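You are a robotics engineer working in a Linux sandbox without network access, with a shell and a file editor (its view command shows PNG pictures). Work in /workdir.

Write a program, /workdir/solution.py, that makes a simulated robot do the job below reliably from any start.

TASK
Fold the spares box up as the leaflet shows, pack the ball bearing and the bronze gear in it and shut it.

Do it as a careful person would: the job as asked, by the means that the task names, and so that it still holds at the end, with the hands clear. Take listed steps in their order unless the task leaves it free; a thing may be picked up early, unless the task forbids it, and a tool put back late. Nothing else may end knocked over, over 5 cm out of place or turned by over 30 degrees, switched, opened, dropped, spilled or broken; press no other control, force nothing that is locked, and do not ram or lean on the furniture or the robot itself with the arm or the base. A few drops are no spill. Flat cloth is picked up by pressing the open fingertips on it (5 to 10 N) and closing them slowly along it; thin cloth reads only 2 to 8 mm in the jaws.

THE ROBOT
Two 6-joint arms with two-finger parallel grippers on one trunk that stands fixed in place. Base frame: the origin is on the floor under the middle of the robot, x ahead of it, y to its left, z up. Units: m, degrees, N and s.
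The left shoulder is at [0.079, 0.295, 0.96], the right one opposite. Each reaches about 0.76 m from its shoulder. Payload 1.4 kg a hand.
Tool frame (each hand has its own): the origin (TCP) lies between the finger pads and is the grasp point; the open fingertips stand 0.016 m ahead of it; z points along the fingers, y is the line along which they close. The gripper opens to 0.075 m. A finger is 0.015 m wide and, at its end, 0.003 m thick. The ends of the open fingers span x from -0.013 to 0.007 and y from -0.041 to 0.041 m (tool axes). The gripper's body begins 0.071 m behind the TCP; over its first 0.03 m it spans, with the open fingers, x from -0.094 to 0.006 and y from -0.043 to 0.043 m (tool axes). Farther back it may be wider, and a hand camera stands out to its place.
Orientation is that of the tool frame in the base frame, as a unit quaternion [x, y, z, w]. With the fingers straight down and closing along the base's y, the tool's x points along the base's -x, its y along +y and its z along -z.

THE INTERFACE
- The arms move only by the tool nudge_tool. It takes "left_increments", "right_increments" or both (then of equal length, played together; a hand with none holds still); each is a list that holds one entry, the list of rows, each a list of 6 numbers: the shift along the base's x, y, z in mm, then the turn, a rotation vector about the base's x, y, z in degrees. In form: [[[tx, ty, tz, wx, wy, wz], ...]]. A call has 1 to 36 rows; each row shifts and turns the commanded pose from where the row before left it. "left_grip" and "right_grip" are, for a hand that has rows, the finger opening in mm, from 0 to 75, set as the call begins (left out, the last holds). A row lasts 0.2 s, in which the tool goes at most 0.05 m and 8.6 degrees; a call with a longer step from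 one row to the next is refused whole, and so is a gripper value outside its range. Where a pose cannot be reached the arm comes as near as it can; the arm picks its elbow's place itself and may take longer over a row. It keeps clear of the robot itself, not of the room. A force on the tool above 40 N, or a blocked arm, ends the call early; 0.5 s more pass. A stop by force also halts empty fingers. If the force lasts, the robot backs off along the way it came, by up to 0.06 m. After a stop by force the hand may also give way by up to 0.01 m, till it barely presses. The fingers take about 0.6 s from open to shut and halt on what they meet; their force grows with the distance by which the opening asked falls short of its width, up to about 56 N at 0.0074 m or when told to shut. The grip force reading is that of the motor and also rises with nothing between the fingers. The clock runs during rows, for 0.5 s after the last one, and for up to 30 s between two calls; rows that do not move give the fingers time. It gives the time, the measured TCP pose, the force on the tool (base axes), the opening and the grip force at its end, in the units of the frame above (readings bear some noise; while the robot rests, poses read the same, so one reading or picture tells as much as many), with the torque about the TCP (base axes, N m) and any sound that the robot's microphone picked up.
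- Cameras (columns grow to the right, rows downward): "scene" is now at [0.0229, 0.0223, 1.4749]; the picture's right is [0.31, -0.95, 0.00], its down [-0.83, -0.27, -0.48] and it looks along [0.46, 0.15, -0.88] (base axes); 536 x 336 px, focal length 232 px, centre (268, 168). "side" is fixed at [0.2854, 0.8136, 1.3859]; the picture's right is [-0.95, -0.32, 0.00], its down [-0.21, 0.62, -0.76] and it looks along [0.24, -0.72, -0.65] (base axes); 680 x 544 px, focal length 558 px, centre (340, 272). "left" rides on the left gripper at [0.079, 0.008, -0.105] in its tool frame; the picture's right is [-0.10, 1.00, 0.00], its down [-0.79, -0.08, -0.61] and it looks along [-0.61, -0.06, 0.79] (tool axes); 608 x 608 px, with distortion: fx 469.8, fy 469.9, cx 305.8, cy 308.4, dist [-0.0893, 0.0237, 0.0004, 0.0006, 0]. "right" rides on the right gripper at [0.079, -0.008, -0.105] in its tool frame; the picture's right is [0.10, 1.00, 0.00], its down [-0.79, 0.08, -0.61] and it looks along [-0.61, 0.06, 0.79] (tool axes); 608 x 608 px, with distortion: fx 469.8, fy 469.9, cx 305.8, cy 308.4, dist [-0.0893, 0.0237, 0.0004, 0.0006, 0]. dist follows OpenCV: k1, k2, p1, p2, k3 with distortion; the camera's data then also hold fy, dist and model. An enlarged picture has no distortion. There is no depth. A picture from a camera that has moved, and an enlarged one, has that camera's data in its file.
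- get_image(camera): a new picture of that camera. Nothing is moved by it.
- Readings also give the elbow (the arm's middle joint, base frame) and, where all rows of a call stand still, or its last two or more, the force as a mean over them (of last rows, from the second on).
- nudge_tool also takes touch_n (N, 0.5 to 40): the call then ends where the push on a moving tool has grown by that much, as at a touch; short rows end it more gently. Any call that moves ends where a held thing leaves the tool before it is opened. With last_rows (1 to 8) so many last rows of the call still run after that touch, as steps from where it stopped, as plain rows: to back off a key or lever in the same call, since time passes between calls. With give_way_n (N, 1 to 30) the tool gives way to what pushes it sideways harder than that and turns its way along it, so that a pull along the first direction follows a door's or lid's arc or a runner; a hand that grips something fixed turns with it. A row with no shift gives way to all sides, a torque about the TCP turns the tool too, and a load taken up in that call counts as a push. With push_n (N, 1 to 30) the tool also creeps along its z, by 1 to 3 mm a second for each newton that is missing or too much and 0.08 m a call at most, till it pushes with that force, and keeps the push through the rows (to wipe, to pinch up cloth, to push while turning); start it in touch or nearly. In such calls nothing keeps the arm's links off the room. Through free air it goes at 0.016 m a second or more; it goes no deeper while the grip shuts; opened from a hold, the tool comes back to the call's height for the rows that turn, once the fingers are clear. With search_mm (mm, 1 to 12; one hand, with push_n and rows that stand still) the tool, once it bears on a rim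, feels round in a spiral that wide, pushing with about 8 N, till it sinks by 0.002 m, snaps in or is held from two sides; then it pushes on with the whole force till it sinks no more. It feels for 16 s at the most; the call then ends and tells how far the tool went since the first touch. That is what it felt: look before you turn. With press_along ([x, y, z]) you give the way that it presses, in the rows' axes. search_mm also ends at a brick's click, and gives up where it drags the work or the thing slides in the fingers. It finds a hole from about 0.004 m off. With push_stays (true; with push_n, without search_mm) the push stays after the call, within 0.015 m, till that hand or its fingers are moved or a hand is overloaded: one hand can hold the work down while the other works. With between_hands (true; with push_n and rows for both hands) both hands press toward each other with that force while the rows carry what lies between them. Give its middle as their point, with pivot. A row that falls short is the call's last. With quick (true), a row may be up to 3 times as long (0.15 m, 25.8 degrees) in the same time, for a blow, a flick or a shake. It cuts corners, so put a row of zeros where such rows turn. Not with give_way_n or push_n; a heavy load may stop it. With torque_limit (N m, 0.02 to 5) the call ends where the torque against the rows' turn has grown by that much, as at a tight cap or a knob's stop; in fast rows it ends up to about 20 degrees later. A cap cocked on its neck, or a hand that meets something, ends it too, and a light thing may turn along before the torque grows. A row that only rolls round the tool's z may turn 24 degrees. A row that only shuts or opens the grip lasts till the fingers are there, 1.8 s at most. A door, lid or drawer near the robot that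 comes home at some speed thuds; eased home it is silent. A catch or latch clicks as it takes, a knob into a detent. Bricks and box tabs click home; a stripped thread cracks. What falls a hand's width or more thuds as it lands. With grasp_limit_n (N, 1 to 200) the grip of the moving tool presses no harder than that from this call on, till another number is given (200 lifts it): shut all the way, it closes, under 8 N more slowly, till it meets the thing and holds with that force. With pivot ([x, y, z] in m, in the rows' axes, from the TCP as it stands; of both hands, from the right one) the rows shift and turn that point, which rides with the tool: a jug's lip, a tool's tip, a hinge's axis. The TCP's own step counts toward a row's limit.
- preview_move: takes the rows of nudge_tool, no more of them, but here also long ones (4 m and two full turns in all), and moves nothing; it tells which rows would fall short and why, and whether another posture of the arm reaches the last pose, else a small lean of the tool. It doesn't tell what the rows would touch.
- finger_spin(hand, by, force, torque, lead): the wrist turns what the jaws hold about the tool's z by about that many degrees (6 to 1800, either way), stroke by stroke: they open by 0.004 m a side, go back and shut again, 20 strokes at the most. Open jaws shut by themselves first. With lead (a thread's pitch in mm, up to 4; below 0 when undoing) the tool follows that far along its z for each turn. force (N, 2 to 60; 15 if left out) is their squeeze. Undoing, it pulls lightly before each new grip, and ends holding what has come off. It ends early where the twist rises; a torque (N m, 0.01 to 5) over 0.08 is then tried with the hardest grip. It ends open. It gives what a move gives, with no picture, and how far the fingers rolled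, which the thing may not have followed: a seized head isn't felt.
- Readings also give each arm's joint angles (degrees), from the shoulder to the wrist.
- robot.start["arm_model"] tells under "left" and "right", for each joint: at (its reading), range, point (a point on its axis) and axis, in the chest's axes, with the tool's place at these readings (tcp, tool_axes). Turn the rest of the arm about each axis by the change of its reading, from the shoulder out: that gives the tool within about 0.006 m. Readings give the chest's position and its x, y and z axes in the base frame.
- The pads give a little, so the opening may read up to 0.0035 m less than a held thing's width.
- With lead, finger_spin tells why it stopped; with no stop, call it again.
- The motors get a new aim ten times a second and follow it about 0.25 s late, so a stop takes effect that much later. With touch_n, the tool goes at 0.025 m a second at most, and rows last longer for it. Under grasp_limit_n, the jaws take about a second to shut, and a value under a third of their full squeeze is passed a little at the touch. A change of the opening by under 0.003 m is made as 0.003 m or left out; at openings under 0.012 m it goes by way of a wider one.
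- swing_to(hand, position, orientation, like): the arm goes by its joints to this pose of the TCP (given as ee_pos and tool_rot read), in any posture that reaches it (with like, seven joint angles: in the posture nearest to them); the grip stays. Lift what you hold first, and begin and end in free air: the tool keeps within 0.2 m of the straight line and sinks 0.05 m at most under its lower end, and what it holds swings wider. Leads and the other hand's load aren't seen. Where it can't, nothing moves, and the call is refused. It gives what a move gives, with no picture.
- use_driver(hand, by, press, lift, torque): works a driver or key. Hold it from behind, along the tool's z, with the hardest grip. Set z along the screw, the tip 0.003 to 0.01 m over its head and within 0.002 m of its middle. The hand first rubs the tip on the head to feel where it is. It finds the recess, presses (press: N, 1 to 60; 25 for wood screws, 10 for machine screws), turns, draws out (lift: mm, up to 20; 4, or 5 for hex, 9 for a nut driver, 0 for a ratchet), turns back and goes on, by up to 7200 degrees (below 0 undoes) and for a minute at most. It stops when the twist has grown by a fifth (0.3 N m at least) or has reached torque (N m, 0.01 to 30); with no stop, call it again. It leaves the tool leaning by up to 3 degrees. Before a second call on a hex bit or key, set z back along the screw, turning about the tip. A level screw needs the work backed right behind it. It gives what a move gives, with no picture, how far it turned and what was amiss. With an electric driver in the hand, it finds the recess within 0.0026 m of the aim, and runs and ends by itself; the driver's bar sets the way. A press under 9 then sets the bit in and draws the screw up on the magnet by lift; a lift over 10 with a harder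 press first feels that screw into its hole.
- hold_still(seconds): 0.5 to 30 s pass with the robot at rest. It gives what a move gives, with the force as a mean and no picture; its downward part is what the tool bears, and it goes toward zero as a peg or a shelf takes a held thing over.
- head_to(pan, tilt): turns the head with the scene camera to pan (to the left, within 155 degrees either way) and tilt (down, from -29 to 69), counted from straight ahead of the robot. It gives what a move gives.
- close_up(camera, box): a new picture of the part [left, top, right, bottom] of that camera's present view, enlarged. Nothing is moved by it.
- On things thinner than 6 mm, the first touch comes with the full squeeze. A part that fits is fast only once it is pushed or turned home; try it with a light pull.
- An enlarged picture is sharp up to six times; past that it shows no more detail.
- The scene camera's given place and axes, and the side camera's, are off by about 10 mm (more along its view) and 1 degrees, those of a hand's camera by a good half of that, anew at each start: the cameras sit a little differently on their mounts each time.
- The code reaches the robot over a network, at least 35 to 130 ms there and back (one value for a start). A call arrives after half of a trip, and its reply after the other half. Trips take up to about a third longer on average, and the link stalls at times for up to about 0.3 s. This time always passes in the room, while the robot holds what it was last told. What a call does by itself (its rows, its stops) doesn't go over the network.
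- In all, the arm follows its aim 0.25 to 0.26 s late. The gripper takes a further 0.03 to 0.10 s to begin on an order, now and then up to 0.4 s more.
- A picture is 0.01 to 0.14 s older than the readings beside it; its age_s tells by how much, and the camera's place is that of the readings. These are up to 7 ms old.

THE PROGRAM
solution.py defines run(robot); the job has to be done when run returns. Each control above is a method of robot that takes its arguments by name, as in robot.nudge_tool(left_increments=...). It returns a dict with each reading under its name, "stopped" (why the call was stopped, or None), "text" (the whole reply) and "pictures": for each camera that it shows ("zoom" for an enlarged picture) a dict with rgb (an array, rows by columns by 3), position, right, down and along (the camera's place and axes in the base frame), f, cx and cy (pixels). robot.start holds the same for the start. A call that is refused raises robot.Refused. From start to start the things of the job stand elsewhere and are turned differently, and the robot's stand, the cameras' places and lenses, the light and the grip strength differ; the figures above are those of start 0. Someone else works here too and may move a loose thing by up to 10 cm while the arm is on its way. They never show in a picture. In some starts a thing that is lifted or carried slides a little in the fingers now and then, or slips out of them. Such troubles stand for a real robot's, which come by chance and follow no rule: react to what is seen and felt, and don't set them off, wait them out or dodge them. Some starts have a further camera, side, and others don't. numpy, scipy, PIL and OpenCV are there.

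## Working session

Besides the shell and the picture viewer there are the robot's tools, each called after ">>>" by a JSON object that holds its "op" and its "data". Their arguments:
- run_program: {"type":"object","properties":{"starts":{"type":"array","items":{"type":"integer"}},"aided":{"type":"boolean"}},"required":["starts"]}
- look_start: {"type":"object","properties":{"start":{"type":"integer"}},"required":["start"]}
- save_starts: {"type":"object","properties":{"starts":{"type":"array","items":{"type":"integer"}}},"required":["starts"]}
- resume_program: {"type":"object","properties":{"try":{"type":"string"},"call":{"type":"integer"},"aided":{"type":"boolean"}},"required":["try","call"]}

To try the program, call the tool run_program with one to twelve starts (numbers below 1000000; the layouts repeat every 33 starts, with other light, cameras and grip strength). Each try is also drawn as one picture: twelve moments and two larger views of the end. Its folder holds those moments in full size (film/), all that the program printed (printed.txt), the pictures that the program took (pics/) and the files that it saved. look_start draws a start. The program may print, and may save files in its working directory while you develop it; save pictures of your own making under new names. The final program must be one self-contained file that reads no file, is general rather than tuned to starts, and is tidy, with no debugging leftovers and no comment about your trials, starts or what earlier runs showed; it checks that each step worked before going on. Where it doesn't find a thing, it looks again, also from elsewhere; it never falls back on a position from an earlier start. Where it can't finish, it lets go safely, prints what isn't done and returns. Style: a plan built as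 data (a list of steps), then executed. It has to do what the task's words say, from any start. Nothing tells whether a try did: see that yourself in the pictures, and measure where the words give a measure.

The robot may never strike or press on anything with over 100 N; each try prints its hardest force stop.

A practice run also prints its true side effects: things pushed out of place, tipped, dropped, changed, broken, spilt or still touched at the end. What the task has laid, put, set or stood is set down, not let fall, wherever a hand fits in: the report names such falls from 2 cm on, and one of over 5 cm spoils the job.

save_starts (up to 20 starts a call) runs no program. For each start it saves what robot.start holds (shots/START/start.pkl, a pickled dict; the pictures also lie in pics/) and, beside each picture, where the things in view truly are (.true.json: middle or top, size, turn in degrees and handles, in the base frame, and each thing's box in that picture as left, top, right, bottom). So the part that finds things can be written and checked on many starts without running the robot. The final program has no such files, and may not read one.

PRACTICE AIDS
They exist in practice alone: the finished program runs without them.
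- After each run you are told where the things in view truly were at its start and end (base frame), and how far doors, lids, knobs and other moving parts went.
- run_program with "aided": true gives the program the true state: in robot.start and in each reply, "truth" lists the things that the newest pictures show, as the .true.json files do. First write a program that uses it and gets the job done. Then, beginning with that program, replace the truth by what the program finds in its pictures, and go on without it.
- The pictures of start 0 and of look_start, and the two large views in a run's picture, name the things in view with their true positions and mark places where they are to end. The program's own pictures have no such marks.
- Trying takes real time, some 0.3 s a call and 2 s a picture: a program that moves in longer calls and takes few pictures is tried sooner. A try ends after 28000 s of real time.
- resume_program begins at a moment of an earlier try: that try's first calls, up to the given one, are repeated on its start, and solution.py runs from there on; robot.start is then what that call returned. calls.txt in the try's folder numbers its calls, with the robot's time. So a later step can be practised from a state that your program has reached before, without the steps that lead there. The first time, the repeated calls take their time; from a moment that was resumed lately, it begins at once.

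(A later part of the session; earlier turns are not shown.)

```bash
cd /workdir; for s in 40 23; do echo "=== $s"; sed -n '/bend the wall top/,$p' runs/097_start$s/log.txt | cut -c1-175 | head -120; done
```

```text
=== 40
 168  303 w 343 == bend the wall top
 168  303 w 343    place 0.94 (370 35 199) 0s
 168  303 w 343   > slide  1.28 L hd-131 lean  0 az-180 
 177  330 w 375    box (378 36 200) d(0.6 9.9 -0.3) ag 0.59 0.2s
 177  330 w 375   > pinch TOP 0.94 L hd  17 lean 20 az -94 44
 196  364 w 418    box (377 37 200) d(0.4 10.1 -0.4) TOP 8/1 IW 0/10! ag 0.60 0.6s
 196  364 w 418   > pinch TOP 0.94 L hd  17 lean 20 az -94 44
 216  399 w 463    box (377 38 200) d(0.4 10.3 -0.4) TOP 16/0! IW 0/20! ag 0.59 0.6s
 216  399 w 463 == curl the wall top over
 216  399 w 464   > curl  1.16 L hd  20 lean 17 az 110 | hd -76 lean 24 az -60
     f0223 s L p[   0.3 -179.9    8.6] e[-0.6  0.6  0.6] r[ 0. -0. -0.] F[  1.   4. -10.] g0.0 s41 RS 0 LS 0 RFE 0 LFE 0 FW -0 TOP 0 IW 20
     f0225 s L p[   0.4 -180.     2.8] e[-0.5  0.5 -0.3] r[-0. -0. -0.] F[ 0.  2. -6.] g0.0 s42 RS 0 LS 0 RFE 0 LFE 0 FW -0 TOP 0 IW 20
     f0228 f L p[  -3.9 -155.5   32.4] e[-4.6  6.   1.9] r[ 1.  1. -0.] F[0. 0. 4.] g0.0 s42 RS 0 LS 0 RFE 0 LFE 0 FW 10 TOP 6 IW 31
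     f0230 f L p[  -3.  -146.7   45.8] e[-4.2  4.1  1. ] r[ 1.  1. -0.] F[ 0. -0.  2.] g0.0 s42 RS 0 LS 0 RFE 0 LFE 0 FW 16 TOP 9 IW 36
     f0232 f L p[  -2.4 -134.4   57.9] e[-4.2 -1.6 -1.1] r[-0.  1. -0.] F[1. 1. 1.] g0.0 s42 RS 0 LS 0 RFE 0 LFE 0 FW 26 TOP 10 IW 39
     f0234 f L p[   3.4 -115.1   67.1] e[ 0.8 -6.7 -1.1] r[-1. -0.  0.] F[ 2.  3. -3.] g0.0 s42 RS 0 LS 0 RFE 0 LFE 0 FW 38 TOP 12 IW 45
     f0236 f L p[   4.9 -112.6   67.1] e[ 2.3 -4.3 -1.1] r[-1. -0. -0.] F[ 1.  3. -3.] g0.0 s42 RS 0 LS 0 RFE 0 LFE 0 FW 40 TOP 12 IW 45
 242  450 w 542    box (377 38 200) d(1.3 10.1 -0.5) FW 14/22! TOP 26/1! IW 8/23! ag 0.60 1.1s
 242  450 w 542   > curl  1.16 L hd  20 lean 12 az 110 | hd -76 lean 24 az -60
     f0248 s L p[   1.8 -168.2   39.3] e[0.2 0.7 0.6] r[ 0. -0. -0.] F[ 1.  3. -9.] g0.0 s42 RS 0 LS 0 RFE 0 LFE 0 FW 22 TOP 1 IW 23
     f0250 s L p[   1.4 -167.8   34.2] e[-0.2  1.2  0.4] r[ 0.  0. -0.] F[ 1.  3. -8.] g0.0 s41 RS 0 LS 0 RFE 0 LFE 0 FW 22 TOP 1 IW 23
     f0253 f L p[  -3.6 -128.4   52.2] e[-5.4  9.2  6.3] r[2. 1. 0.] F[0. 1. 1.] g0.0 s42 RS 0 LS 0 RFE 0 LFE 0 FW 30 TOP 8 IW 39
     f0255 f L p[  -2. -114.   46.] e[-3.1  5.3 -2.1] r[1. 0. 0.] F[ 1.  3. -4.] g0.0 s41 RS 0 LS 0 RFE 0 LFE 0 FW 46 TOP 7 IW 35
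     f0257 f L p[  -1.  -111.1   41.5] e[-1.1 -7.3 -3.3] r[-1.  0. -0.] F[ 1.  3. -6.] g0.0 s41 RS 0 LS 0 RFE 0 LFE 0 FW 50 TOP 8 IW 37
     f0259 f L p[  -0.9 -110.5   41.5] e[-0.9 -6.7 -3.2] r[-2.  0.  0.] F[ 1.  4. -5.] g0.0 s42 RS 0 LS 0 RFE 0 LFE 0 FW 50 TOP 8 IW 37
     f0261 f L p[  -0.8 -110.1   41.8] e[-0.9 -6.3 -2.9] r[-2.  0.  0.] F[ 2.  5. -5.] g0.0 s41 RS 0 LS 0 RFE 0 LFE 0 FW 50 TOP 8 IW 37
     f0263 f L p[   3.8 -104.9   28.5] e[  4.  -12.8  -3.7] r[-3. -1.  0.] F[ 1.  5. -8.] g0.0 s41 RS 0 LS 0 RFE 0 LFE 0 FW 58 TOP 8 IW 36
     f0265 f L p[  3.4 -99.4  28.8] e[ 3.6 -7.2 -3.5] r[-2. -0. -0.] F[ 1.  5. -6.] g0.0 s41 RS 0 LS 0 RFE 0 LFE 0 FW 65 TOP 6 IW 31
 271  504 w 628    box (377 37 200) d(1.3 9.5 -0.5) FW 31/38 TOP 26/1! IW 8/23! ag 0.61 1.1s
 271  504 w 629   > curl  1.16 L hd  20 lean 12 az 110 | hd -76 lean 24 az -60
     f0277 s L p[   2.4 -152.6   58.2] e[ 0.8  0.2 -1.1] r[-0. -0. -0.] F[ 1.  3. -8.] g0.0 s42 RS 0 LS 0 RFE 0 LFE 0 FW 38 TOP 1 IW 23
     f0280 s L p[   0.6 -152.8   54.7] e[-1.   0.   0.4] r[0. 0. 0.] F[-1. -2.  4.] g0.0 s41 RS 0 LS 0 RFE 0 LFE 0 FW 38 TOP 1 IW 23
     f0283 f L p[  -2.8 -122.4   59.7] e[-4.7 11.4  5.3] r[ 2.  1. -0.] F[-0.  3. -4.] g0.0 s41 RS 0 LS 0 RFE 0 LFE 0 FW 44 TOP 4 IW 29
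     f0285 f L p[  -3.1 -106.8   57.2] e[-4.2  8.9  0.5] r[ 3.  1. -0.] F[ 1.  2. -3.] g0.0 s42 RS 0 LS 0 RFE 0 LFE 0 FW 58 TOP 3 IW 27
     f0287 f L p[  -1.4 -103.7   48.6] e[-1.4 -3.1 -4.9] r[-1.  0.  0.] F[ 1.  1. -3.] g0.0 s42 RS 0 LS 0 RFE 0 LFE 0 FW 61 TOP 4 IW 28
     f0289 f L p[   1.9 -105.1   33.7] e[  2.1 -15.4  -7.6] r[-4. -0.  0.] F[ 0.  2. -5.] g0.0 s41 RS 0 LS 0 RFE 0 LFE 0 FW 61 TOP 6 IW 33
     f0291 f L p[   2.  -102.2   34.2] e[  2.2 -12.6  -7. ] r[-3.  0.  0.] F[ 1.  3. -3.] g0.0 s42 RS 0 LS 0 RFE 0 LFE 0 FW 63 TOP 6 IW 32
 297  555 w 711    box (377 37 200) d(0.7 10.2 -0.3) FW 32/38 TOP 24/1! IW 8/23! ag 0.61 1.0s
 297  555 w 711   > curl  0.71 L hd  22 lean 17 az 155 | hd -76 lean 24 az -60
     f0307 s L p[  -4.1 -153.1   60.7] e[-0.3 -0.1 -0.4] r[ 0.  0. -0.] F[-1.  3. -9.] g0.0 s42 RS 0 LS 0 RFE 0 LFE 0 FW 38 TOP 1 IW 23
     f0309 s L p[  -4.1 -153.1   56.1] e[-0.3 -0.1 -0.1] r[ 0.  0. -0.] F[ -1.   4. -10.] g0.0 s42 RS 0 LS 0 RFE 0 LFE 0 FW 38 TOP 1 IW 23
     f0312 f L p[  -9.6 -120.4   63.3] e[-5.8 13.6  7.1] r[ 3.  1. -0.] F[-1.  3. -4.] g0.0 s42 RS 0 LS 0 RFE 0 LFE 0 FW 48 TOP 2 IW 25
     f0314 f L p[  -7.6 -106.6   60.6] e[-3.4  9.1  2.1] r[ 2.  1. -0.] F[ 0.  2. -4.] g0.0 s41 RS 0 LS 0 RFE 0 LFE 0 FW 58 TOP 3 IW 26
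     f0316 f L p[  -3.3 -104.2   49.8] e[ 1.8 -3.5 -5.6] r[-1. -0.  0.] F[ 1.  0. -1.] g0.0 s41 RS 0 LS 0 RFE 0 LFE 0 FW 60 TOP 4 IW 29
     f0318 f L p[   2.  -107.    35.7] e[  7.5 -17.3  -7.4] r[-4. -2. -0.] F[-1.  2. -5.] g0.0 s42 RS 0 LS 0 RFE 0 LFE 0 FW 60 TOP 6 IW 32
     f0320 f L p[   0.6 -101.6   36.6] e[  6.1 -11.8  -6.5] r[-3. -1.  0.] F[-1.  2. -3.] g0.0 s41 RS 0 LS 0 RFE 0 LFE 0 FW 63 TOP 6 IW 32
 326  610 w 791    box (377 37 200) d(0.7 10.3 -0.3) FW 32/38 TOP 26/1! IW 7/23! ag 0.61 1.1s
 326  610 w 791   > curl  0.71 L hd  17 lean 17 az  64 | hd -76 lean 24 az -60
     f0332 s L p[   9.2 -151.8   61.9] e[0.3 0.7 0.7] r[ 0. -0.  0.] F[ 2.  3. -5.] g0.0 s42 RS 0 LS 0 RFE 0 LFE 0 FW 37 TOP 1 IW 23
     f0334 s L p[   9.5 -152.1   55.2] e[ 0.5  0.4 -1. ] r[-0. -0. -0.] F[ 1.  1. -5.] g0.0 s42 RS 0 LS 0 RFE 0 LFE 0 FW 37 TOP 1 IW 23
     f0337 f L p[   6.2 -121.7   62.8] e[-3.6 12.2  6.8] r[3. 0. 0.] F[ 1.  4. -3.] g0.0 s41 RS 0 LS 0 RFE 0 LFE 0 FW 45 TOP 4 IW 29
     f0339 f L p[   2.3 -106.3   56.1] e[-5.7  9.3 -2.2] r[2. 1. 0.] F[ 1.  1. -3.] g0.0 s41 RS 0 LS 0 RFE 0 LFE 0 FW 58 TOP 4 IW 29
     f0341 f L p[   0.9 -102.8   49.2] e[-4.9 -2.2 -6. ] r[-1.  2. -0.] F[ 1.  1. -3.] g0.0 s41 RS 0 LS 0 RFE 0 LFE 0 FW 62 TOP 5 IW 31
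     f0343 f L p[   4.  -102.3   34.8] e[ -1.5 -12.6  -8.1] r[-3.  0. -0.] F[ 1.  2. -5.] g0.0 s42 RS 0 LS 0 RFE 0 LFE 0 FW 67 TOP 6 IW 32
 349  659 w 863    box (377 37 200) d(0.8 10.3 -0.5) FW 32/38 TOP 26/1! IW 7/23! ag 0.61 1.1s
 349  659 w 870    place 0.50 (400 35 200) 7s
 349  659 w 870   > curl  0.50 L hd  22 lean 17 az 155 | hd -76 lean 24 az -60
     f0356 s L p[  -4.5 -152.3   62. ] e[-0.6  0.3  0.6] r[-0.  0.  0.] F[-1.  3. -9.] g0.0 s42 RS 0 LS 0 RFE 0 LFE 0 FW 38 TOP 1 IW 23
     f0358 s L p[  -3.4 -151.8   56.9] e[0.4 0.8 0.6] r[ 0. -0.  0.] F[-0.  2. -5.] g0.0 s42 RS 0 LS 0 RFE 0 LFE 0 FW 38 TOP 1 IW 23
     f0361 f L p[  -9.5 -121.3   62.9] e[-5.7 12.6  6.7] r[ 3.  1. -0.] F[-1.  4. -5.] g0.0 s42 RS 0 LS 0 RFE 0 LFE 0 FW 47 TOP 2 IW 25
     f0363 f L p[  -7.6 -105.9   61.1] e[-3.5  9.8  2.6] r[ 2.  1. -0.] F[ 0.  2. -4.] g0.0 s42 RS 0 LS 0 RFE 0 LFE 0 FW 59 TOP 3 IW 26
     f0365 f L p[  -3.2 -104.    50.1] e[ 1.9 -3.3 -5.3] r[-1. -0. -0.] F[ 0.  1. -3.] g0.0 s42 RS 0 LS 0 RFE 0 LFE 0 FW 60 TOP 4 IW 29
     f0367 f L p[   1.3 -107.4   35.4] e[  6.8 -17.7  -7.6] r[-4. -1.  0.] F[-0.  2. -5.] g0.0 s42 RS 0 LS 0 RFE 0 LFE 0 FW 60 TOP 6 IW 32
     f0369 f L p[   0.5 -101.7   36.3] e[  6.  -12.   -6.8] r[-3. -1.  0.] F[-1.  2. -3.] g0.0 s42 RS 0 LS 0 RFE 0 LFE 0 FW 63 TOP 6 IW 32
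 375  718 w 949    box (377 37 200) d(0.7 9.9 -0.3) FW 32/38 TOP 26/1! IW 7/23! ag 0.61 1.0s
 375  718 w 956    place 0.50 (400 35 200) 7s
 375  718 w 956   > curl  0.50 L hd  17 lean 17 az  64 | hd -76 lean 24 az -60
     f0381 s L p[   7.9 -151.2   61.8] e[-1.   1.4  0.6] r[ 0.  0. -0.] F[ 2.  3. -6.] g0.0 s41 RS 0 LS 0 RFE 0 LFE 0 FW 38 TOP 1 IW 23
     f0383 s L p[   8.2 -151.5   56.8] e[-0.7  1.   0.6] r[ 0. -0. -0.] F[ 2.  2. -6.] g0.0 s42 RS 0 LS 0 RFE 0 LFE 0 FW 38 TOP 1 IW 23
     f0386 f L p[   6.7 -122.3   61. ] e[-3.2 11.5  5. ] r[3. 0. 1.] F[ 1.  3. -2.] g0.0 s41 RS 0 LS 0 RFE 0 LFE 0 FW 44 TOP 4 IW 30
     f0388 f L p[   2.8 -106.1   57.3] e[-5.3  9.5 -1. ] r[ 2.  1. -0.] F[ 1.  1. -3.] g0.0 s42 RS 0 LS 0 RFE 0 LFE 0 FW 58 TOP 4 IW 28
     f0390 f L p[   1.2 -103.    49.2] e[-4.6 -2.3 -6. ] r[-1.  1.  0.] F[ 1.  1. -3.] g0.0 s42 RS 0 LS 0 RFE 0 LFE 0 FW 62 TOP 5 IW 32
     f0392 f L p[   5.1 -102.2   35.5] e[ -0.4 -12.5  -7.4] r[-3.  0. -0.] F[ 1.  1. -4.] g0.0 s42 RS 0 LS 0 RFE 0 LFE 0 FW 67 TOP 6 IW 32
 398  774 w1031    box (377 37 200) d(0.8 10.0 -0.5) FW 32/38 TOP 26/1! IW 7/23! ag 0.61 1.0s
 398  774 w1039    place 0.35 (400 35 200) 8s
 398  774 w1039   > curl  0.35 L hd  22 lean 17 az 155 | hd -76 lean 24 az -60
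     f0404 s L p[  -4.1 -151.7   61.8] e[-0.3  0.9  0.4] r[0. 0. 0.] F[-1.  3. -9.] g0.0 s42 RS 0 LS 0 RFE 0 LFE 0 FW 38 TOP 1 IW 23
     f0406 s L p[  -3.6 -151.8   56.4] e[ 0.2  0.8 -0. ] r[ 0. -0.  0.] F[-0.  2. -5.] g0.0 s41 RS 0 LS 0 RFE 0 LFE 0 FW 38 TOP 1 IW 23
     f0409 f L p[  -9.5 -120.6   63.4] e[-5.6 13.4  7.1] r[ 3.  1. -0.] F[-1.  4. -6.] g0.0 s42 RS 0 LS 0 RFE 0 LFE 0 FW 48 TOP 2 IW 25
     f0411 f L p[  -7.6 -107.    60.1] e[-3.5  8.7  1.6] r[ 2.  1. -1.] F[ 0.  2. -4.] g0.0 s42 RS 0 LS 0 RFE 0 LFE 0 FW 58 TOP 3 IW 26
     f0413 f L p[  -3.5 -104.3   51.3] e[ 1.6 -3.6 -4.1] r[-1. -0.  0.] F[ 0.  1. -3.] g0.0 s42 RS 0 LS 0 RFE 0 LFE 0 FW 60 TOP 4 IW 29
     f0415 f L p[   2.8 -107.8   34.9] e[  8.3 -18.1  -8.2] r[-4. -2.  0.] F[-1.  2. -5.] g0.0 s42 RS 0 LS 0 RFE 0 LFE 0 FW 60 TOP 6 IW 32
     f0417 f L p[   1.  -101.2   36.7] e[  6.5 -11.4  -6.4] r[-3. -1. -0.] F[-1.  3. -4.] g0.0 s41 RS 0 LS 0 RFE 0 LFE 0 FW 64 TOP 5 IW 32
 423  832 w1117    box (377 37 200) d(0.6 10.2 -0.2) FW 32/38 TOP 26/1! IW 7/23! ag 0.61 1.0s
 423  832 w1117 NOT DONE curl the wall top over
 423  832 w1117 == roll the front wall over the ears
 423  832 w1117   > roll  1.16 L hd  20 lean 12 az 110 | hd -44 lean 24 az -60
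QUIT
 424  832 w1120 box [376, 26, 1] -160.0 FW 38 TOP 1 IW 23
wall 20:34:35
=== 23
 160  314 w 384 == bend the wall top
 160  314 w 384    place 0.94 (400 -35 -9) 0s
 160  314 w 384   > slide  1.28 L hd  36 lean  0 az-180 
 167  334 w 408    box (409 -29 349) d(14.0 0.6 0.2) ag 0.58 0.2s
 167  334 w 408   > slide  1.28 L hd  19 lean  0 az-180 
 174  352 w 428    box (400 -34 349) d(14.3 0.4 0.2) ag 0.59 0.2s
 174  352 w 428   > pinch TOP 0.94 R hd  -9 lean 20 az 102 44
 191  382 w 467    box (400 -36 349) d(14.1 0.6 0.2) TOP 4/1 ag 0.59 0.5s
 191  382 w 467   > pinch TOP 0.94 R hd  -9 lean 20 az 102 44
 209  413 w 508    box (400 -33 349) d(14.2 0.5 0.3) TOP 3/2 ag 0.59 0.5s
 209  413 w 508   > pinch TOP 0.94 R hd  -8 lean 20 az 103 44
 226  443 w 548    box (401 -32 349) d(14.4 0.8 0.4) TOP 6/4 ag 0.59 0.5s
 226  443 w 548 NOT DONE bend the wall top
 226  443 w 548 == curl the wall top over
 226  443 w 549   > curl  1.15 R hd -11 lean 17 az-101 | hd -74 lean 24 az  90
     f0232 s R p[   0.9 -179.4    7.9] e[ 0.6  0.1 -0.1] r[-0.  0. -0.] F[-1.  3. -7.] g0.0 s44 RS 0 LS 0 RFE 0 LFE 0 FW -0 TOP 4 IW -1
     f0234 s R p[   1.3 -179.3    3. ] e[1.  0.2 0.1] r[-0. -0.  0.] F[-0.  3. -5.] g0.0 s44 RS 0 LS 0 RFE 0 LFE 0 FW -0 TOP 4 IW -1
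     f0237 f R p[   1.7 -165.8   31.2] e[ 2.4 -4.2  0.7] r[-1. -1. -0.] F[-1.  4.  2.] g0.0 s44 RS 0 LS 0 RFE 0 LFE 0 FW 8 TOP 14 IW 8
     f0239 f R p[   1.7 -157.5   44.1] e[ 2.9 -6.7 -0.7] r[-1. -1. -0.] F[-1.  4.  1.] g0.0 s44 RS 0 LS 0 RFE 0 LFE 0 FW 10 TOP 21 IW 13
     f0241 f R p[   1.4 -154.6   46.4] e[ 2.6 -3.8  1.6] r[-1. -0. -0.] F[-1.  6.  0.] g0.0 s44 RS 0 LS 0 RFE 0 LFE 0 FW 10 TOP 25 IW 14
     f0243 f R p[  -0.  -121.9   60.1] e[ 1.8 10.9  1.1] r[ 2. -0.  0.] F[-1.  2.  1.] g0.0 s44 RS 0 LS 0 RFE 0 LFE 0 FW 15 TOP 65 IW 12
     f0245 f R p[ -4.2 -96.9  68.3] e[-1.6 11.5  0.1] r[2. 0. 0.] F[-1.  0. -0.] g0.0 s44 RS 0 LS 0 RFE 0 LFE 0 FW 1 TOP 35 IW -1
 251  490 w 621    box (400 -32 349) d(13.8 0.4 0.4) FW 5/1 TOP 22/35! IW 8/-1! ag 0.58 1.0s
 251  490 w 622   > curl  1.12 R hd -12 lean 13 az-128 | hd -74 lean 24 az  90
     f0258 s R p[   0.3 -176.2   23.8] e[-1.1  0.7 -0.5] r[-0.  0. -0.] F[ 0.  2. -7.] g0.0 s43 RS 0 LS 0 RFE 0 LFE 0 FW 1 TOP 35 IW -1
     f0260 s R p[   2.7 -176.3   19. ] e[ 1.3  0.6 -0.3] r[-0. -0.  0.] F[ 0.  1. -0.] g0.0 s44 RS 0 LS 0 RFE 0 LFE 0 FW 1 TOP 35 IW -1
     f0263 f R p[   4.7 -130.5   46.5] e[3.3 8.3 4.3] r[ 1. -1.  0.] F[-0.  1.  2.] g0.0 s44 RS 0 LS 0 RFE 0 LFE 0 FW 6 TOP 67 IW 7
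     f0265 f R p[   2.9 -116.6   43.7] e[ 1.   4.1 -0.9] r[ 1. -0.  0.] F[-1.  3. -3.] g0.0 s44 RS 0 LS 0 RFE 0 LFE 0 FW 10 TOP 82 IW 8
     f0267 f R p[   1.2 -109.5   36.3] e[-1.9 -4.8 -4.8] r[-1.  0. -0.] F[-1.  2. -3.] g0.0 s44 RS 0 LS 0 RFE 0 LFE 0 FW 6 TOP 103 IW 8
     f0269 f R p[  -2.5 -111.9   20.3] e[ -6.2 -19.1  -8.2] r[-4.  1. -0.] F[ 0.  4. -6.] g0.0 s44 RS 0 LS 0 RFE 0 LFE 0 FW -0 TOP 118 IW 8
     f0271 f R p[  -2.6 -110.5   20.8] e[ -6.3 -17.7  -7.7] r[-4.  1. -0.] F[ 0.  6. -5.] g0.0 s44 RS 0 LS 0 RFE 0 LFE 0 FW 0 TOP 121 IW 8
     f0273 f R p[  -2.3 -108.5   20.6] e[ -6.1 -15.7  -7.9] r[-4.  1. -0.] F[ 0.  6. -5.] g0.0 s43 RS 0 LS 0 RFE 0 LFE 0 FW 2 TOP 126 IW 8
 279  541 w 707    box (400 -32 349) d(14.1 0.7 0.4) TOP 70/76 IW 10/2! ag 0.58 1.0s
 279  541 w 707 == roll the front wall over the ears
 279  541 w 707   > roll  1.15 R hd -11 lean 12 az-101 | hd  28 lean 24 az  90
     f0285 s R p[  -1.1 -101.9   24.1] e[-1.1  0.6 -0.6] r[-0.  0.  0.] F[-0.  3. -5.] g75.0 s0 RS 0 LS 0 RFE 0 LFE 0 FW 1 TOP 76 IW 1
     f0293 s R p[  -0.4 -102.    21.3] e[-0.4  0.5  1.5] r[ 0.  0. -0.] F[  1.   7. -11.] g74.7 s0 RS 0 LS 0 RFE 0 LFE 0 FW 1 TOP 76 IW 1
     f0296 f R p[  3.5 -87.3  22.5] e[ 3.5 -2.8  2.8] r[-0. -0. -1.] F[-0.  7. -7.] g75.0 s0 RS 0 LS 0 RFE 0 LFE 0 FW 3 TOP 76 IW 1
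     f0298 f R p[ -1.1 -79.9  35.8] e[-1.1 -0.6 -3.4] r[-1.  0. -0.] F[-1.  4.  5.] g75.0 s0 RS 0 LS 0 RFE 0 LFE 0 FW 22 TOP 76 IW 1
     f0300 f R p[ -0.8 -60.9  54.9] e[-0.8  4.1  1.4] r[0. 0. 0.] F[-0.  4.  2.] g75.0 s0 RS 0 LS 0 RFE 0 LFE 0 FW 59 TOP 76 IW 1
     f0302 f R p[ -1.2 -41.4  59.5] e[-1.2  4.1  0.7] r[ 1. -0.  1.] F[-1.  4. -1.] g75.0 s0 RS 0 LS 0 RFE 0 LFE 0 FW 91 TOP 76 IW 1
     f0304 f R p[  0.1 -49.8  54.7] e[0.1 4.4 1. ] r[ 1. -0.  0.] F[0. 1. 2.] g55.2 s0 RS 0 LS 0 RFE 0 LFE 0 FW 93 TOP 76 IW 1
     f0306 f R p[  0.7 -59.5  50.6] e[0.7 2.5 1.3] r[ 1. -0.  1.] F[0. 1. 0.] g37.2 s0 RS 0 LS 0 RFE 0 LFE 0 FW 91 TOP 76 IW 1
     f0308 f R p[  1.  -59.9  41.7] e[ 1.   2.1 -1.1] r[0. 0. 0.] F[-1.  1. -4.] g34.1 s0 RS 0 LS 0 RFE 0 LFE 0 FW 90 TOP 94 IW 2
     f0310 f R p[  0.2 -66.9  27.5] e[ 0.2 -5.  -8.2] r[-1. -0. -0.] F[-1. -1. -3.] g37.2 s0 RS 0 LS 0 RFE 0 LFE 0 FW 84 TOP 123 IW 5
     f0312 f R p[ -0.2 -67.8  25.5] e[-0.2 -5.7 -4.4] r[-1. -0.  0.] F[-1. -1. -4.] g32.2 s0 RS 0 LS 0 RFE 0 LFE 0 FW 77 TOP 131 IW 6
     f0314 f R p[ -1.5 -70.   19.5] e[-1.5 -6.  -3.4] r[-1.  1. -0.] F[-1. -1. -4.] g28.5 s2 RS 0 LS 0 RFE 0 LFE 0 FW 77 TOP 143 IW 6
     f0316 f R p[ -1.1 -69.3  18.7] e[-1.1 -4.3  1. ] r[-1.  0.  0.] F[-1. -1. -3.] g24.5 s1 RS 0 LS 0 RFE 0 LFE 0 FW 81 TOP 145 IW 7
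     f0318 f R p[ -0.9 -67.5  16.9] e[-0.9 -2.5  3.9] r[-1.  0. -0.] F[-0.  0. -4.] g24.8 s2 RS 0 LS 0 RFE 0 LFE 0 FW 82 TOP 145 IW 7
     f0321 f R p[ -0.6 -67.   16.5] e[-0.6 -2.   3.5] r[-0.  0. -0.] F[-0.  1. -7.] g24.8 s3 RS 0 LS 0 RFE 0 LFE 0 FW 82 TOP 145 IW 7
     f0324 f R p[ -0.8 -66.7  15.9] e[-0.8 -1.7  2.9] r[-0.  0. -0.] F[ -0.   2. -10.] g24.8 s3 RS 0 LS 0 RFE 0 LFE 0 FW 82 TOP 145 IW 7
     f0326 f R p[ -1.4 -66.1  18.1] e[-1.4  2.4  5.3] r[ 1.  1. -1.] F[ 1. -0. -4.] g21.7 s32 RS 0 LS 0 RFE 0 LFE 0 FW 82 TOP 147 IW 4
     f0328 f R p[ -1.2 -66.4  19.1] e[-1.2  7.7  6.5] r[ 2.  1. -1.] F[ 1. -1. -7.] g20.5 s50 RS 0 LS 0 RFE 0 LFE 0 FW 82 TOP 153 IW -2
     f0330 f R p[ -1.2 -66.8  18.7] e[-1.2  7.3  6.1] r[ 2.  1. -0.] F[ 2. -2. -8.] g20.5 s50 RS 0 LS 0 RFE 0 LFE 0 FW 82 TOP 154 IW -3
 338  613 w 835    box (399 -28 348) d(13.9 0.9 0.4) RS 2/0? LFE 2/0 FW 52/51 TOP 70/92! IW 68/2! ag 0.60 1.9s
 338  613 w 835   > roll  1.15 R hd -12 lean 12 az-102 | hd  42 lean 24 az  90
     f0346 s R p[ -0.9 -87.1  54.2] e[-0.9  0.4 -1.2] r[-0.  0. -0.] F[ 0. -3.  3.] g74.7 s0 RS 0 LS 0 RFE 0 LFE 0 FW 51 TOP 92 IW 2
     f0348 s R p[  0.5 -88.2  49.4] e[ 0.5 -0.7 -1. ] r[-0.  0. -0.] F[0. 0. 1.] g74.7 s0 RS 0 LS 0 RFE 0 LFE 0 FW 51 TOP 92 IW 2
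     f0351 f R p[  1.2 -69.   49.9] e[ 1.2  0.5 -0.6] r[ 0. -0.  0.] F[-0.  2. -3.] g74.7 s0 RS 0 LS 0 RFE 0 LFE 0 FW 52 TOP 92 IW 2
     f0353 f R p[  0.4 -63.9  53.5] e[ 0.4 -1.7 -1.5] r[-1.  0. -0.] F[-0.  0.  0.] g74.7 s1 RS 0 LS 0 RFE 0 LFE 0 FW 59 TOP 92 IW 2
     f0355 f R p[ -0.9 -55.5  56.2] e[-0.9 -1.4 -1.6] r[-1.  0. -0.] F[-1.  2. -1.] g75.0 s0 RS 0 LS 0 RFE 0 LFE 0 FW 72 TOP 92 IW 2
     f0357 f R p[ -1.2 -46.   58.5] e[-1.2 -0.5 -0.2] r[-0. -0.  0.] F[-1.  3. -1.] g75.0 s1 RS 0 LS 0 RFE 0 LFE 0 FW 88 TOP 92 IW 2
     f0359 f R p[  1.  -45.9  58.9] e[1.  8.2 5.2] r[ 2. -0.  0.] F[1. 2. 2.] g55.2 s1 RS 0 LS 0 RFE 0 LFE 0 FW 100 TOP 92 IW 2
     f0361 f R p[  1.9 -47.8  58.1] e[1.9 6.3 4.3] r[ 2. -0.  1.] F[1. 2. 1.] g54.9 s0 RS 0 LS 0 RFE 0 LFE 0 FW 99 TOP 92 IW 2
     f0363 f R p[  2.4 -49.   57.5] e[ 2.4 13.   8.3] r[ 4. -0.  0.] F[ 0. -1. -1.] g36.9 s0 RS 0 LS 0 RFE 0 LFE 0 FW 106 TOP 92 IW 1
     f0365 f R p[  2.7 -49.7  57.2] e[ 2.7 12.3  8. ] r[ 4. -0.  0.] F[ 0. -1. -2.] g36.9 s0 RS 0 LS 0 RFE 0 LFE 0 FW 106 TOP 92 IW 1
     f0367 f R p[  2.7 -49.8  57.1] e[ 2.7 12.2  7.9] r[ 4. -0.  0.] F[ 0. -1. -3.] g36.9 s0 RS 0 LS 0 RFE 0 LFE 0 FW 106 TOP 92 IW 1
     f0369 f R p[  1.6 -63.4  38.5] e[ 1.6 -1.4 -4.3] r[-2. -1. -0.] F[-1.  0. -3.] g33.8 s0 RS 0 LS 0 RFE 0 LFE 0 FW 86 TOP 104 IW 2
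     f0371 f R p[ -0.3 -71.   25.7] e[ -0.3  -9.1 -10.1] r[-2. -0. -0.] F[-1. -1. -3.] g36.9 s0 RS 0 LS 0 RFE 0 LFE 0 FW 79 TOP 131 IW 3
     f0373 f R p[ -1.  -70.8  23. ] e[-1.  -8.7 -7. ] r[-2.  0.  0.] F[-1. -1. -4.] g31.9 s0 RS 0 LS 0 RFE 0 LFE 0 FW 77 TOP 137 IW 4
     f0375 f R p[ -2.8 -69.9  20.5] e[-2.8 -5.9 -2.5] r[-1.  1.  0.] F[-1. -1. -3.] g27.9 s1 RS 0 LS 0 RFE 0 LFE 0 FW 80 TOP 141 IW 5
     f0377 f R p[ -2.6 -69.6  17.9] e[-2.6 -4.6  0.2] r[-1.  1.  0.] F[-0. -0. -3.] g24.5 s0 RS 0 LS 0 RFE 0 LFE 0 FW 82 TOP 145 IW 5
     f0379 f R p[ -2.3 -67.6  16.5] e[-2.3 -2.6  3.6] r[-0.  1.  0.] F[-0. -0. -3.] g24.5 s1 RS 0 LS 0 RFE 0 LFE 0 FW 84 TOP 144 IW 5
     f0382 f R p[ -1.8 -67.2  16.1] e[-1.8 -2.2  3.2] r[-0.  1.  0.] F[-0.  1. -6.] g24.8 s2 RS 0 LS 0 RFE 0 LFE 0 FW 84 TOP 144 IW 5
     f0385 f R p[ -1.9 -67.   15.7] e[-1.9 -2.   2.7] r[-1.  1. -0.] F[ 0.  2. -9.] g24.8 s3 RS 0 LS 0 RFE 0 LFE 0 FW 84 TOP 144 IW 5
     f0387 f R p[ -2.5 -67.3  17.1] e[-2.5  1.2  4.3] r[ 1.  1. -0.] F[ 1. -0. -2.] g22.6 s33 RS 0 LS 0 RFE 0 LFE 0 FW 84 TOP 149 IW -0
     f0389 f R p[ -1.7 -68.1  17.4] e[-1.7  6.   4.7] r[2. 1. 0.] F[ 1. -1. -5.] g21.7 s52 RS 0 LS 0 RFE 0 LFE -0 FW 84 TOP 152 IW -3
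     f0391 f R p[ -1.5 -68.4  16.6] e[-1.5  5.7  3.9] r[2. 1. 0.] F[ 2. -1. -6.] g21.4 s51 RS 0 LS 0 RFE 0 LFE -0 FW 84 TOP 152 IW -3
 399  686 w 967    box (400 -27 348) d(13.9 1.0 0.4) RS 3/0? LFE 3/-0 FW 62/61 TOP 70/92! IW 68/2! ag 0.60 1.6s
 399  686 w 967 NOT DONE roll the front wall over the ears
 400  686 w 969 box [386, -28, 1] -12.0 RBE 1? LBE 1 FW 61 TOP 92 IW 2
wall 20:32:05
```

```bash
cd /workdir; for s in 20 22 23; do echo "=== $s"; sed -n '/bend the wall top/,/fold the right lid/p' runs/096_start$s/log.txt | grep -v "^     f[01]" | sed -E 's/R[BF]E [^ ]* //g; s/LBE [^ ]* //; s/box \([^)]*\) d\([^)]*\)//' | cut -c1-130 | head -34; done; diff dev_old8/g_ops.py dev/g_ops.py | grep '^<' | cut -c1-170; diff dev_old8/h_job.py dev/h_job.py
```

```text
=== 20
 400  922 w1055 == bend the wall top
 400  922 w1055   > pinch TOP 0.78 R hd  27 lean 18 az 142 38
   ## STOPPED stopped in row 2 (right hand): the held thing left the tool; the commanded pose is now the measured one
 422  960 w1095     RS 77/75? LS 71/72? LFE 94/91 TOP 2/-1? IW 0/4? ag 0.59 1.6s
 422  960 w1095   > pinch TOP 0.78 R hd  28 lean 18 az 143 38
 438  990 w1127     RS 77/75? LS 71/72? LFE 94/91 TOP 6/0? IW 0/6? ag 0.59 1.6s
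 438  990 w1127   > pinch TOP 0.78 R hd  28 lean 18 az 143 38
 457 1026 w1169     RS 86/85? LS 71/72? LFE 93/91 TOP 14/2?! IW 0/10?! ag 0.59 1.7s
 457 1026 w1169 == roll the front wall over the ears
 457 1026 w1169 == set the left side upright
 457 1026 w1170   > fold LS 97 1 0.92 R hd 138 lean 24 az -90 | hd -74 lean 12 az  60
 474 1071 w1217     RS 86/85? LS 87/88? LFE 92/91 TOP 14/2?! IW 0/10?! ag 0.58 1.7s
 474 1071 w1218    place 1.02 (400 -35 -25) 1s
 474 1071 w1218   > slide  1.28 L hd -98 lean  3 az 172 
 484 1096 w1238     RS 86/85? LS 86/88? LFE 92/91 TOP 8/2 IW 0/10! ag 0.57 1.1s
 484 1096 w1238   > roll  1.14 R hd -25 lean 19 az-115 | hd  60 lean 24 az  60
   ## STOPPED stopped in row 4 (right hand): the held thing left the tool; the commanded pose is now the measured one
 560 1187 w1376     RS 90/90? LS 88/88? LFE 90/91 FW 52/52 TOP 59/41! IW 43/64! ag 0.57 2.1s
 560 1187 w1376   > roll  1.01 R hd -24 lean 13 az -89 | hd  15 lean 12 az 120
 610 1257 w1490     RS 91/90? LS 86/88? LFE 90/90 FW 44/45 TOP 63/41! IW 46/68! ag 0.61 2.2s
 610 1257 w1491   > roll  0.68 R hd -22 lean 17 az -69 | hd   1 lean 12 az 120
 661 1327 w1587     RS 91/90? LS 86/88? LFE 90/89 FW 16/20 TOP 65/41! IW 50/69! ag 0.62 2.2s
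 661 1327 w1588   > roll  1.09 R hd -24 lean 12 az-114 | hd  44 lean 12 az  90
 716 1403 w1690     RS 92/90? LS 86/88? LFE 90/92 FW 42/44 TOP 63/41! IW 50/70! ag 0.61 2.5s
 716 1403 w1690   > roll  1.02 R hd -24 lean 12 az-114 | hd  45 lean 12 az 120
 768 1476 w1790     RS 91/90? LS 86/88? LFE 90/90 FW 44/45 TOP 63/41! IW 50/70! ag 0.61 2.3s
 768 1476 w1791   > roll  0.71 R hd -27 lean 17 az-160 | hd  14 lean 12 az  60
 822 1552 w1895     RS 91/90? LS 86/88? LFE 90/91 FW 43/44 TOP 63/41! IW 50/70! ag 0.61 2.2s
 822 1552 w1896   > roll  0.71 R hd -21 lean 17 az -68 | hd  44 lean 12 az  90
 872 1622 w1993     RS 91/90? LS 86/88? LFE 90/91 FW 44/45 TOP 63/41! IW 50/70! ag 0.61 2.4s
 872 1622 w1997    place 0.95 (400 105 25) 3s
 872 1622 w1997   > slide  1.28 L hd -81 lean  5 az-171 
 882 1650 w2022     RS 92/90? LS 83/85 LFE 90/91? FW 43/45? TOP 62/41?! IW 54/70?! ag 0.53 1.3s
 882 1650 w2027    place 1.09 (370 35 12) 4s
=== 22
 489 1135 w1276 == bend the wall top
 489 1135 w1276   > pinch TOP 0.78 R hd  15 lean 18 az 130 38
   ## STOPPED stopped in row 1 (right hand): the held thing left the tool; the commanded pose is now the measured one
 510 1172 w1313     RS 74/74? LS 71/74 LFE 99/99 TOP 4/3 ag 0.63 1.6s
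 510 1172 w1313   > pinch TOP 0.78 R hd  15 lean 18 az 130 38
 527 1204 w1348     RS 75/74? LS 71/74 LFE 99/98 TOP 3/4 ag 0.63 1.6s
 527 1204 w1348   > pinch TOP 0.78 R hd  15 lean 18 az 130 38
 549 1244 w1393     RS 76/75? LS 71/74 LFE 99/98 TOP 4/5 ag 0.63 1.5s
 549 1244 w1393 NOT DONE bend the wall top
 549 1244 w1393 == roll the front wall over the ears
 549 1244 w1393 == set the right side upright
 549 1244 w1393   > fold RS 97 1 1.23 L hd  60 lean  0 az-180 | hd 105 lean  0 az-180
 569 1290 w1451     RS 90/89? LS 71/74 LFE 99/98 TOP 4/5 ag 0.63 1.6s
 569 1290 w1451 == set the left side upright
 569 1290 w1452   > fold LS 97 1 0.71 L hd -90 lean 48 az  90 | hd  88 lean 24 az -60
 584 1331 w1497     RS 90/89 LS 90/92 LFE 99/98 TOP 4/5 ag 0.64 1.4s
 584 1331 w1498   > roll  0.86 R hd  15 lean 20 az -59 | hd-108 lean 24 az 120
 645 1418 w1609     RS 90/89? LS 90/92 LFE 99/98 FW 3/5 TOP 33/34 ag 0.64 2.5s
 645 1418 w1610   > roll  0.86 R hd  15 lean 20 az -59 | hd-108 lean 24 az 120
   ## STOPPED stopped in row 14 (right hand): the held thing left the tool; the commanded pose is now the measured one
 724 1524 w1755     RS 88/87? LS 90/91 LFE 100/99 FW 9/9 TOP 42/78! IW 42/1! ag 0.64 2.7s
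 724 1524 w1757    place 0.98 (400 -35 -25) 1s
 724 1524 w1757   > slide  1.28 L hd-102 lean  0 az 168 
 735 1552 w1781     RS 88/87 LS 89/90 LFE 97/99 FW 9/9 TOP 43/78! IW 39/1! ag 0.58 1.1s
 735 1552 w1781   > roll  0.82 R hd -24 lean 13 az -89 | hd  -0 lean 12 az  90
   ## heard: click, click
 787 1625 w1880     ag 0.61 1.7s
 787 1625 w1880 == fold the right lid wing
=== 23
 754 1703 w1864 == bend the wall top
 754 1703 w1864   > pinch TOP 0.78 R hd  27 lean 18 az 142 38
 771 1736 w1900     RS 82/81? LS 73/74? LFE 96/95 TOP 5/2 ag 0.54 1.5s
 771 1736 w1900   > pinch TOP 0.78 R hd  27 lean 18 az 142 38
 789 1770 w1935     RS 82/81? LS 73/74? LFE 96/94 TOP 4/2 ag 0.54 1.6s
 789 1770 w1935   > pinch TOP 0.78 R hd  28 lean 18 az 143 38
 808 1806 w1972     RS 90/89? LS 73/74? LFE 97/94 TOP 9/5 IW 0/3 ag 0.53 1.9s
 808 1806 w1972 NOT DONE bend the wall top
 808 1806 w1972 == roll the front wall over the ears
 808 1806 w1972 == set the left side upright
 808 1806 w1974   > fold LS 97 1 0.97 R hd 106 lean 24 az-150 | hd -59 lean 12 az  90
 825 1846 w2012     RS 90/89? LS 88/88? LFE 96/94 TOP 9/5 IW 0/3 ag 0.57 1.6s
 825 1846 w2012   > roll  0.74 R hd  26 lean 19 az -64 | hd-135 lean 12 az 120
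 885 1935 w2126     RS 93/92? LS 87/88? LFE 96/94 FW 2/4? TOP 39/35 IW 0/7 ag 0.57 2.2s
 885 1935 w2127    place 1.02 (400 -35 -25) 1s
 885 1935 w2127   > slide  1.28 L hd -98 lean  3 az 172 
 897 1963 w2156     RS 93/92 LS 86/87? LFE 95/94 FW 2/4 TOP 40/34 IW 2/7 ag 0.57 1.2s
 897 1963 w2157   > roll  1.02 R hd -23 lean 20 az -97 | hd  76 lean 24 az  60
 952 2038 w2262     RS 91/90 LS 86/87 LFE 95/95 FW 0/5 TOP 79/70! IW 2/6 ag 0.62 2.3s
 952 2038 w2262   > roll  1.09 R hd -25 lean 12 az-115 | hd  44 lean 12 az  90
   ## STOPPED stopped in row 4 (right hand): the held thing left the tool; the commanded pose is now the measured one
   ## STOPPED stopped in row 5 (right hand): the held thing left the tool; the commanded pose is now the measured one
   ## heard: click, click
1010 2120 w2379     ag 0.62 1.9s
1010 2120 w2379 == fold the right lid wing
< # Stages of raising the front wall: angles of the wall, its top and the inner wall; how far the finger reaches past the
< # edge; the jaws' opening; the hand's outward lean; the force inward and downward.
< RAISING = (((9, 10, 9), 9, 0, 22, (2.8, -1)), ((21, 11, 10), 12, 0, 20, (2.8, -0.5)), ((36, 12, 11), 15, 0, 17, (2.3, 0)),
<            ((54, 12, 11), 19, 20, 15, (2.2, 0)), ((74, 10, 10), 23, 42, 17, (1.8, 0.3)), ((90, 12, 11), 24, 42, 19, (2.2, 1.3)))
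< TURNING = ((30, 44, 48, 22, (2, 2.5)), (25, 35, 48, 22, (2, 3.5)), (8, 34, 42, 19, (3, 5)), (1.5, 32, 36, 12, (2, 7)),
<            (0, 28, 32, 7, (1, 8)), (0, 22, 28, 4, (0.5, 8)), (0, 16, 26, 3, (0, 8)), (0, 11, 26, 2, (0, 7)),
<            (0, 11, 19, 2, (0, 2)), (0, 11, 7.8, 2, (0, 2)))
< def pushing(box, name, about, overlap, s, R, moment=0, thrust=0, gap=0):
<     """Waypoints at which the (inner) finger reaches so far past a panel's edge and pushes it from outside to fold the
<     crease named by about, with a thrust toward that crease; and by what angle the finger overhangs the edge."""
<     if gap:
<         points[:, 1] = np.minimum(points[:, 1], 0) - gap / 2
<     def roll_stages(self):
<         """The stages of RAISING and TURNING that are still ahead. A wall that has sprung back curled is pushed upright
<         by the outer finger instead."""
<         wall, top, inner = [self.box.angles[name] for name in carried("front wall")]
<         if (curl := top + inner) > 78:
<             righting = [(39 * cosd(angle), 1 + 39 * sind(angle), 75, 30, (force, 0))
<                         for angle, force in zip(np.linspace(wall, 90, 3), (0.5, 2.5, 4))]
<             return [], [*righting, (0, 40, 55, 30, (4, 0)), (0, 40, 37, 30, (4, 1)), (0, 37, 34, 20, (3, 3)), *TURNING[3:]]
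<         top, inner = vec(top, max(inner, 10 - top)) * 45 / max(curl, 45)
<         return [((angles[0], top + angles[1], inner + 1.4 * angles[2]), *rest)
<                 for angles, *rest in (RAISING[:-1] if curl > 35 else RAISING) if angles[0] > wall + 6], TURNING
<     def roll_gaps(self):
<         return [stage[2] for stages in self.roll_stages() for stage in stages]
<         origin, axes = self.box.crease("front wall")
<         (raising, turning), gaps, boxes, ways = self.roll_stages(), self.roll_gaps(), [], []
<         for angles, overlap, gap, lean, (inward, downward) in raising:
<             boxes.append(self.front_box(*angles))
<             way = pushing(boxes[-1], "inner wall", "front wall", overlap, s, hand(lean), gap=gap)[0]
<             ways.append((*way[:2], push(-inward * axes[:, 0] - downward * EZ)))
<         for out, high, gap, lean, (inward, downward) in turning:
<         p, R = ways[0][:2]
<         if raising:
<             overlap = min(14, self.box.at("inner wall", 0, -170, 0)[2] - 2)
<             p = pushing(self.box, "inner wall", "front wall", overlap, s, R, gap=gaps[0])[0][0]
<         first = p + (7 * unit(axes[:, 0] + (gaps[0] > 0) * EZ) if raising else 16 * axes[:, 0]), R
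<         p, R = ways[-1][:2]
<     def plan_roll(self):
<         spots = [(x, y) for x in (0, 30, -30) for y in (30, 50)]
<         return self.pair(lambda side: self.holds(side, spots, [self.box], lean=20), self.front_rolls)
< 
<         rig, arm, (p, R, _), gaps = self.rig, self.rig.arms[side], path[1], self.roll_gaps()
<         self.press(other(side), hold)
<         self.enter(side, path[0], gaps[0])
<         rig.go(side, (p + 5 * EZ, R), within=2)
<         rig.go(side, path[1], within=1.5)
<         rig.go(side, (p + 10 * inward, R, push(2 * inward)), speed=20)
310,311c310,311
<     def roll(past):
<         if past and past[-1].act == bench.roll and bench.box.edge_height("inner wall") < 15:
---
>     def curl(past):
>         if past and past[-1].act == bench.curl and bench.box.edge_height("inner wall") < 15:
313c313,314
<         return Move(bench.plan_roll, bench.roll, LATCHED, TRAY)
---
>         angles = {"front wall": 8, "wall top": 30 if bench.curl_stages() is RAISING else 68, "inner wall": 10}
>         return Move(partial(bench.plan_front, bench.front_curls), bench.curl, angles, TRAY)
361c362,364
<         Step("roll the front wall over the ears", bench.latched, roll, 9, first=[*ears[:2], *upright]),
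---
>         Step("curl the wall top over", lambda: bench.front_curl() >= 70, curl, 8, False),
>         Step("roll the front wall over the ears", bench.latched,
>              lambda past: Move(partial(bench.plan_front, bench.front_rolls), bench.roll, LATCHED, TRAY), 9, first=[*ears[:2], *upright]),
```

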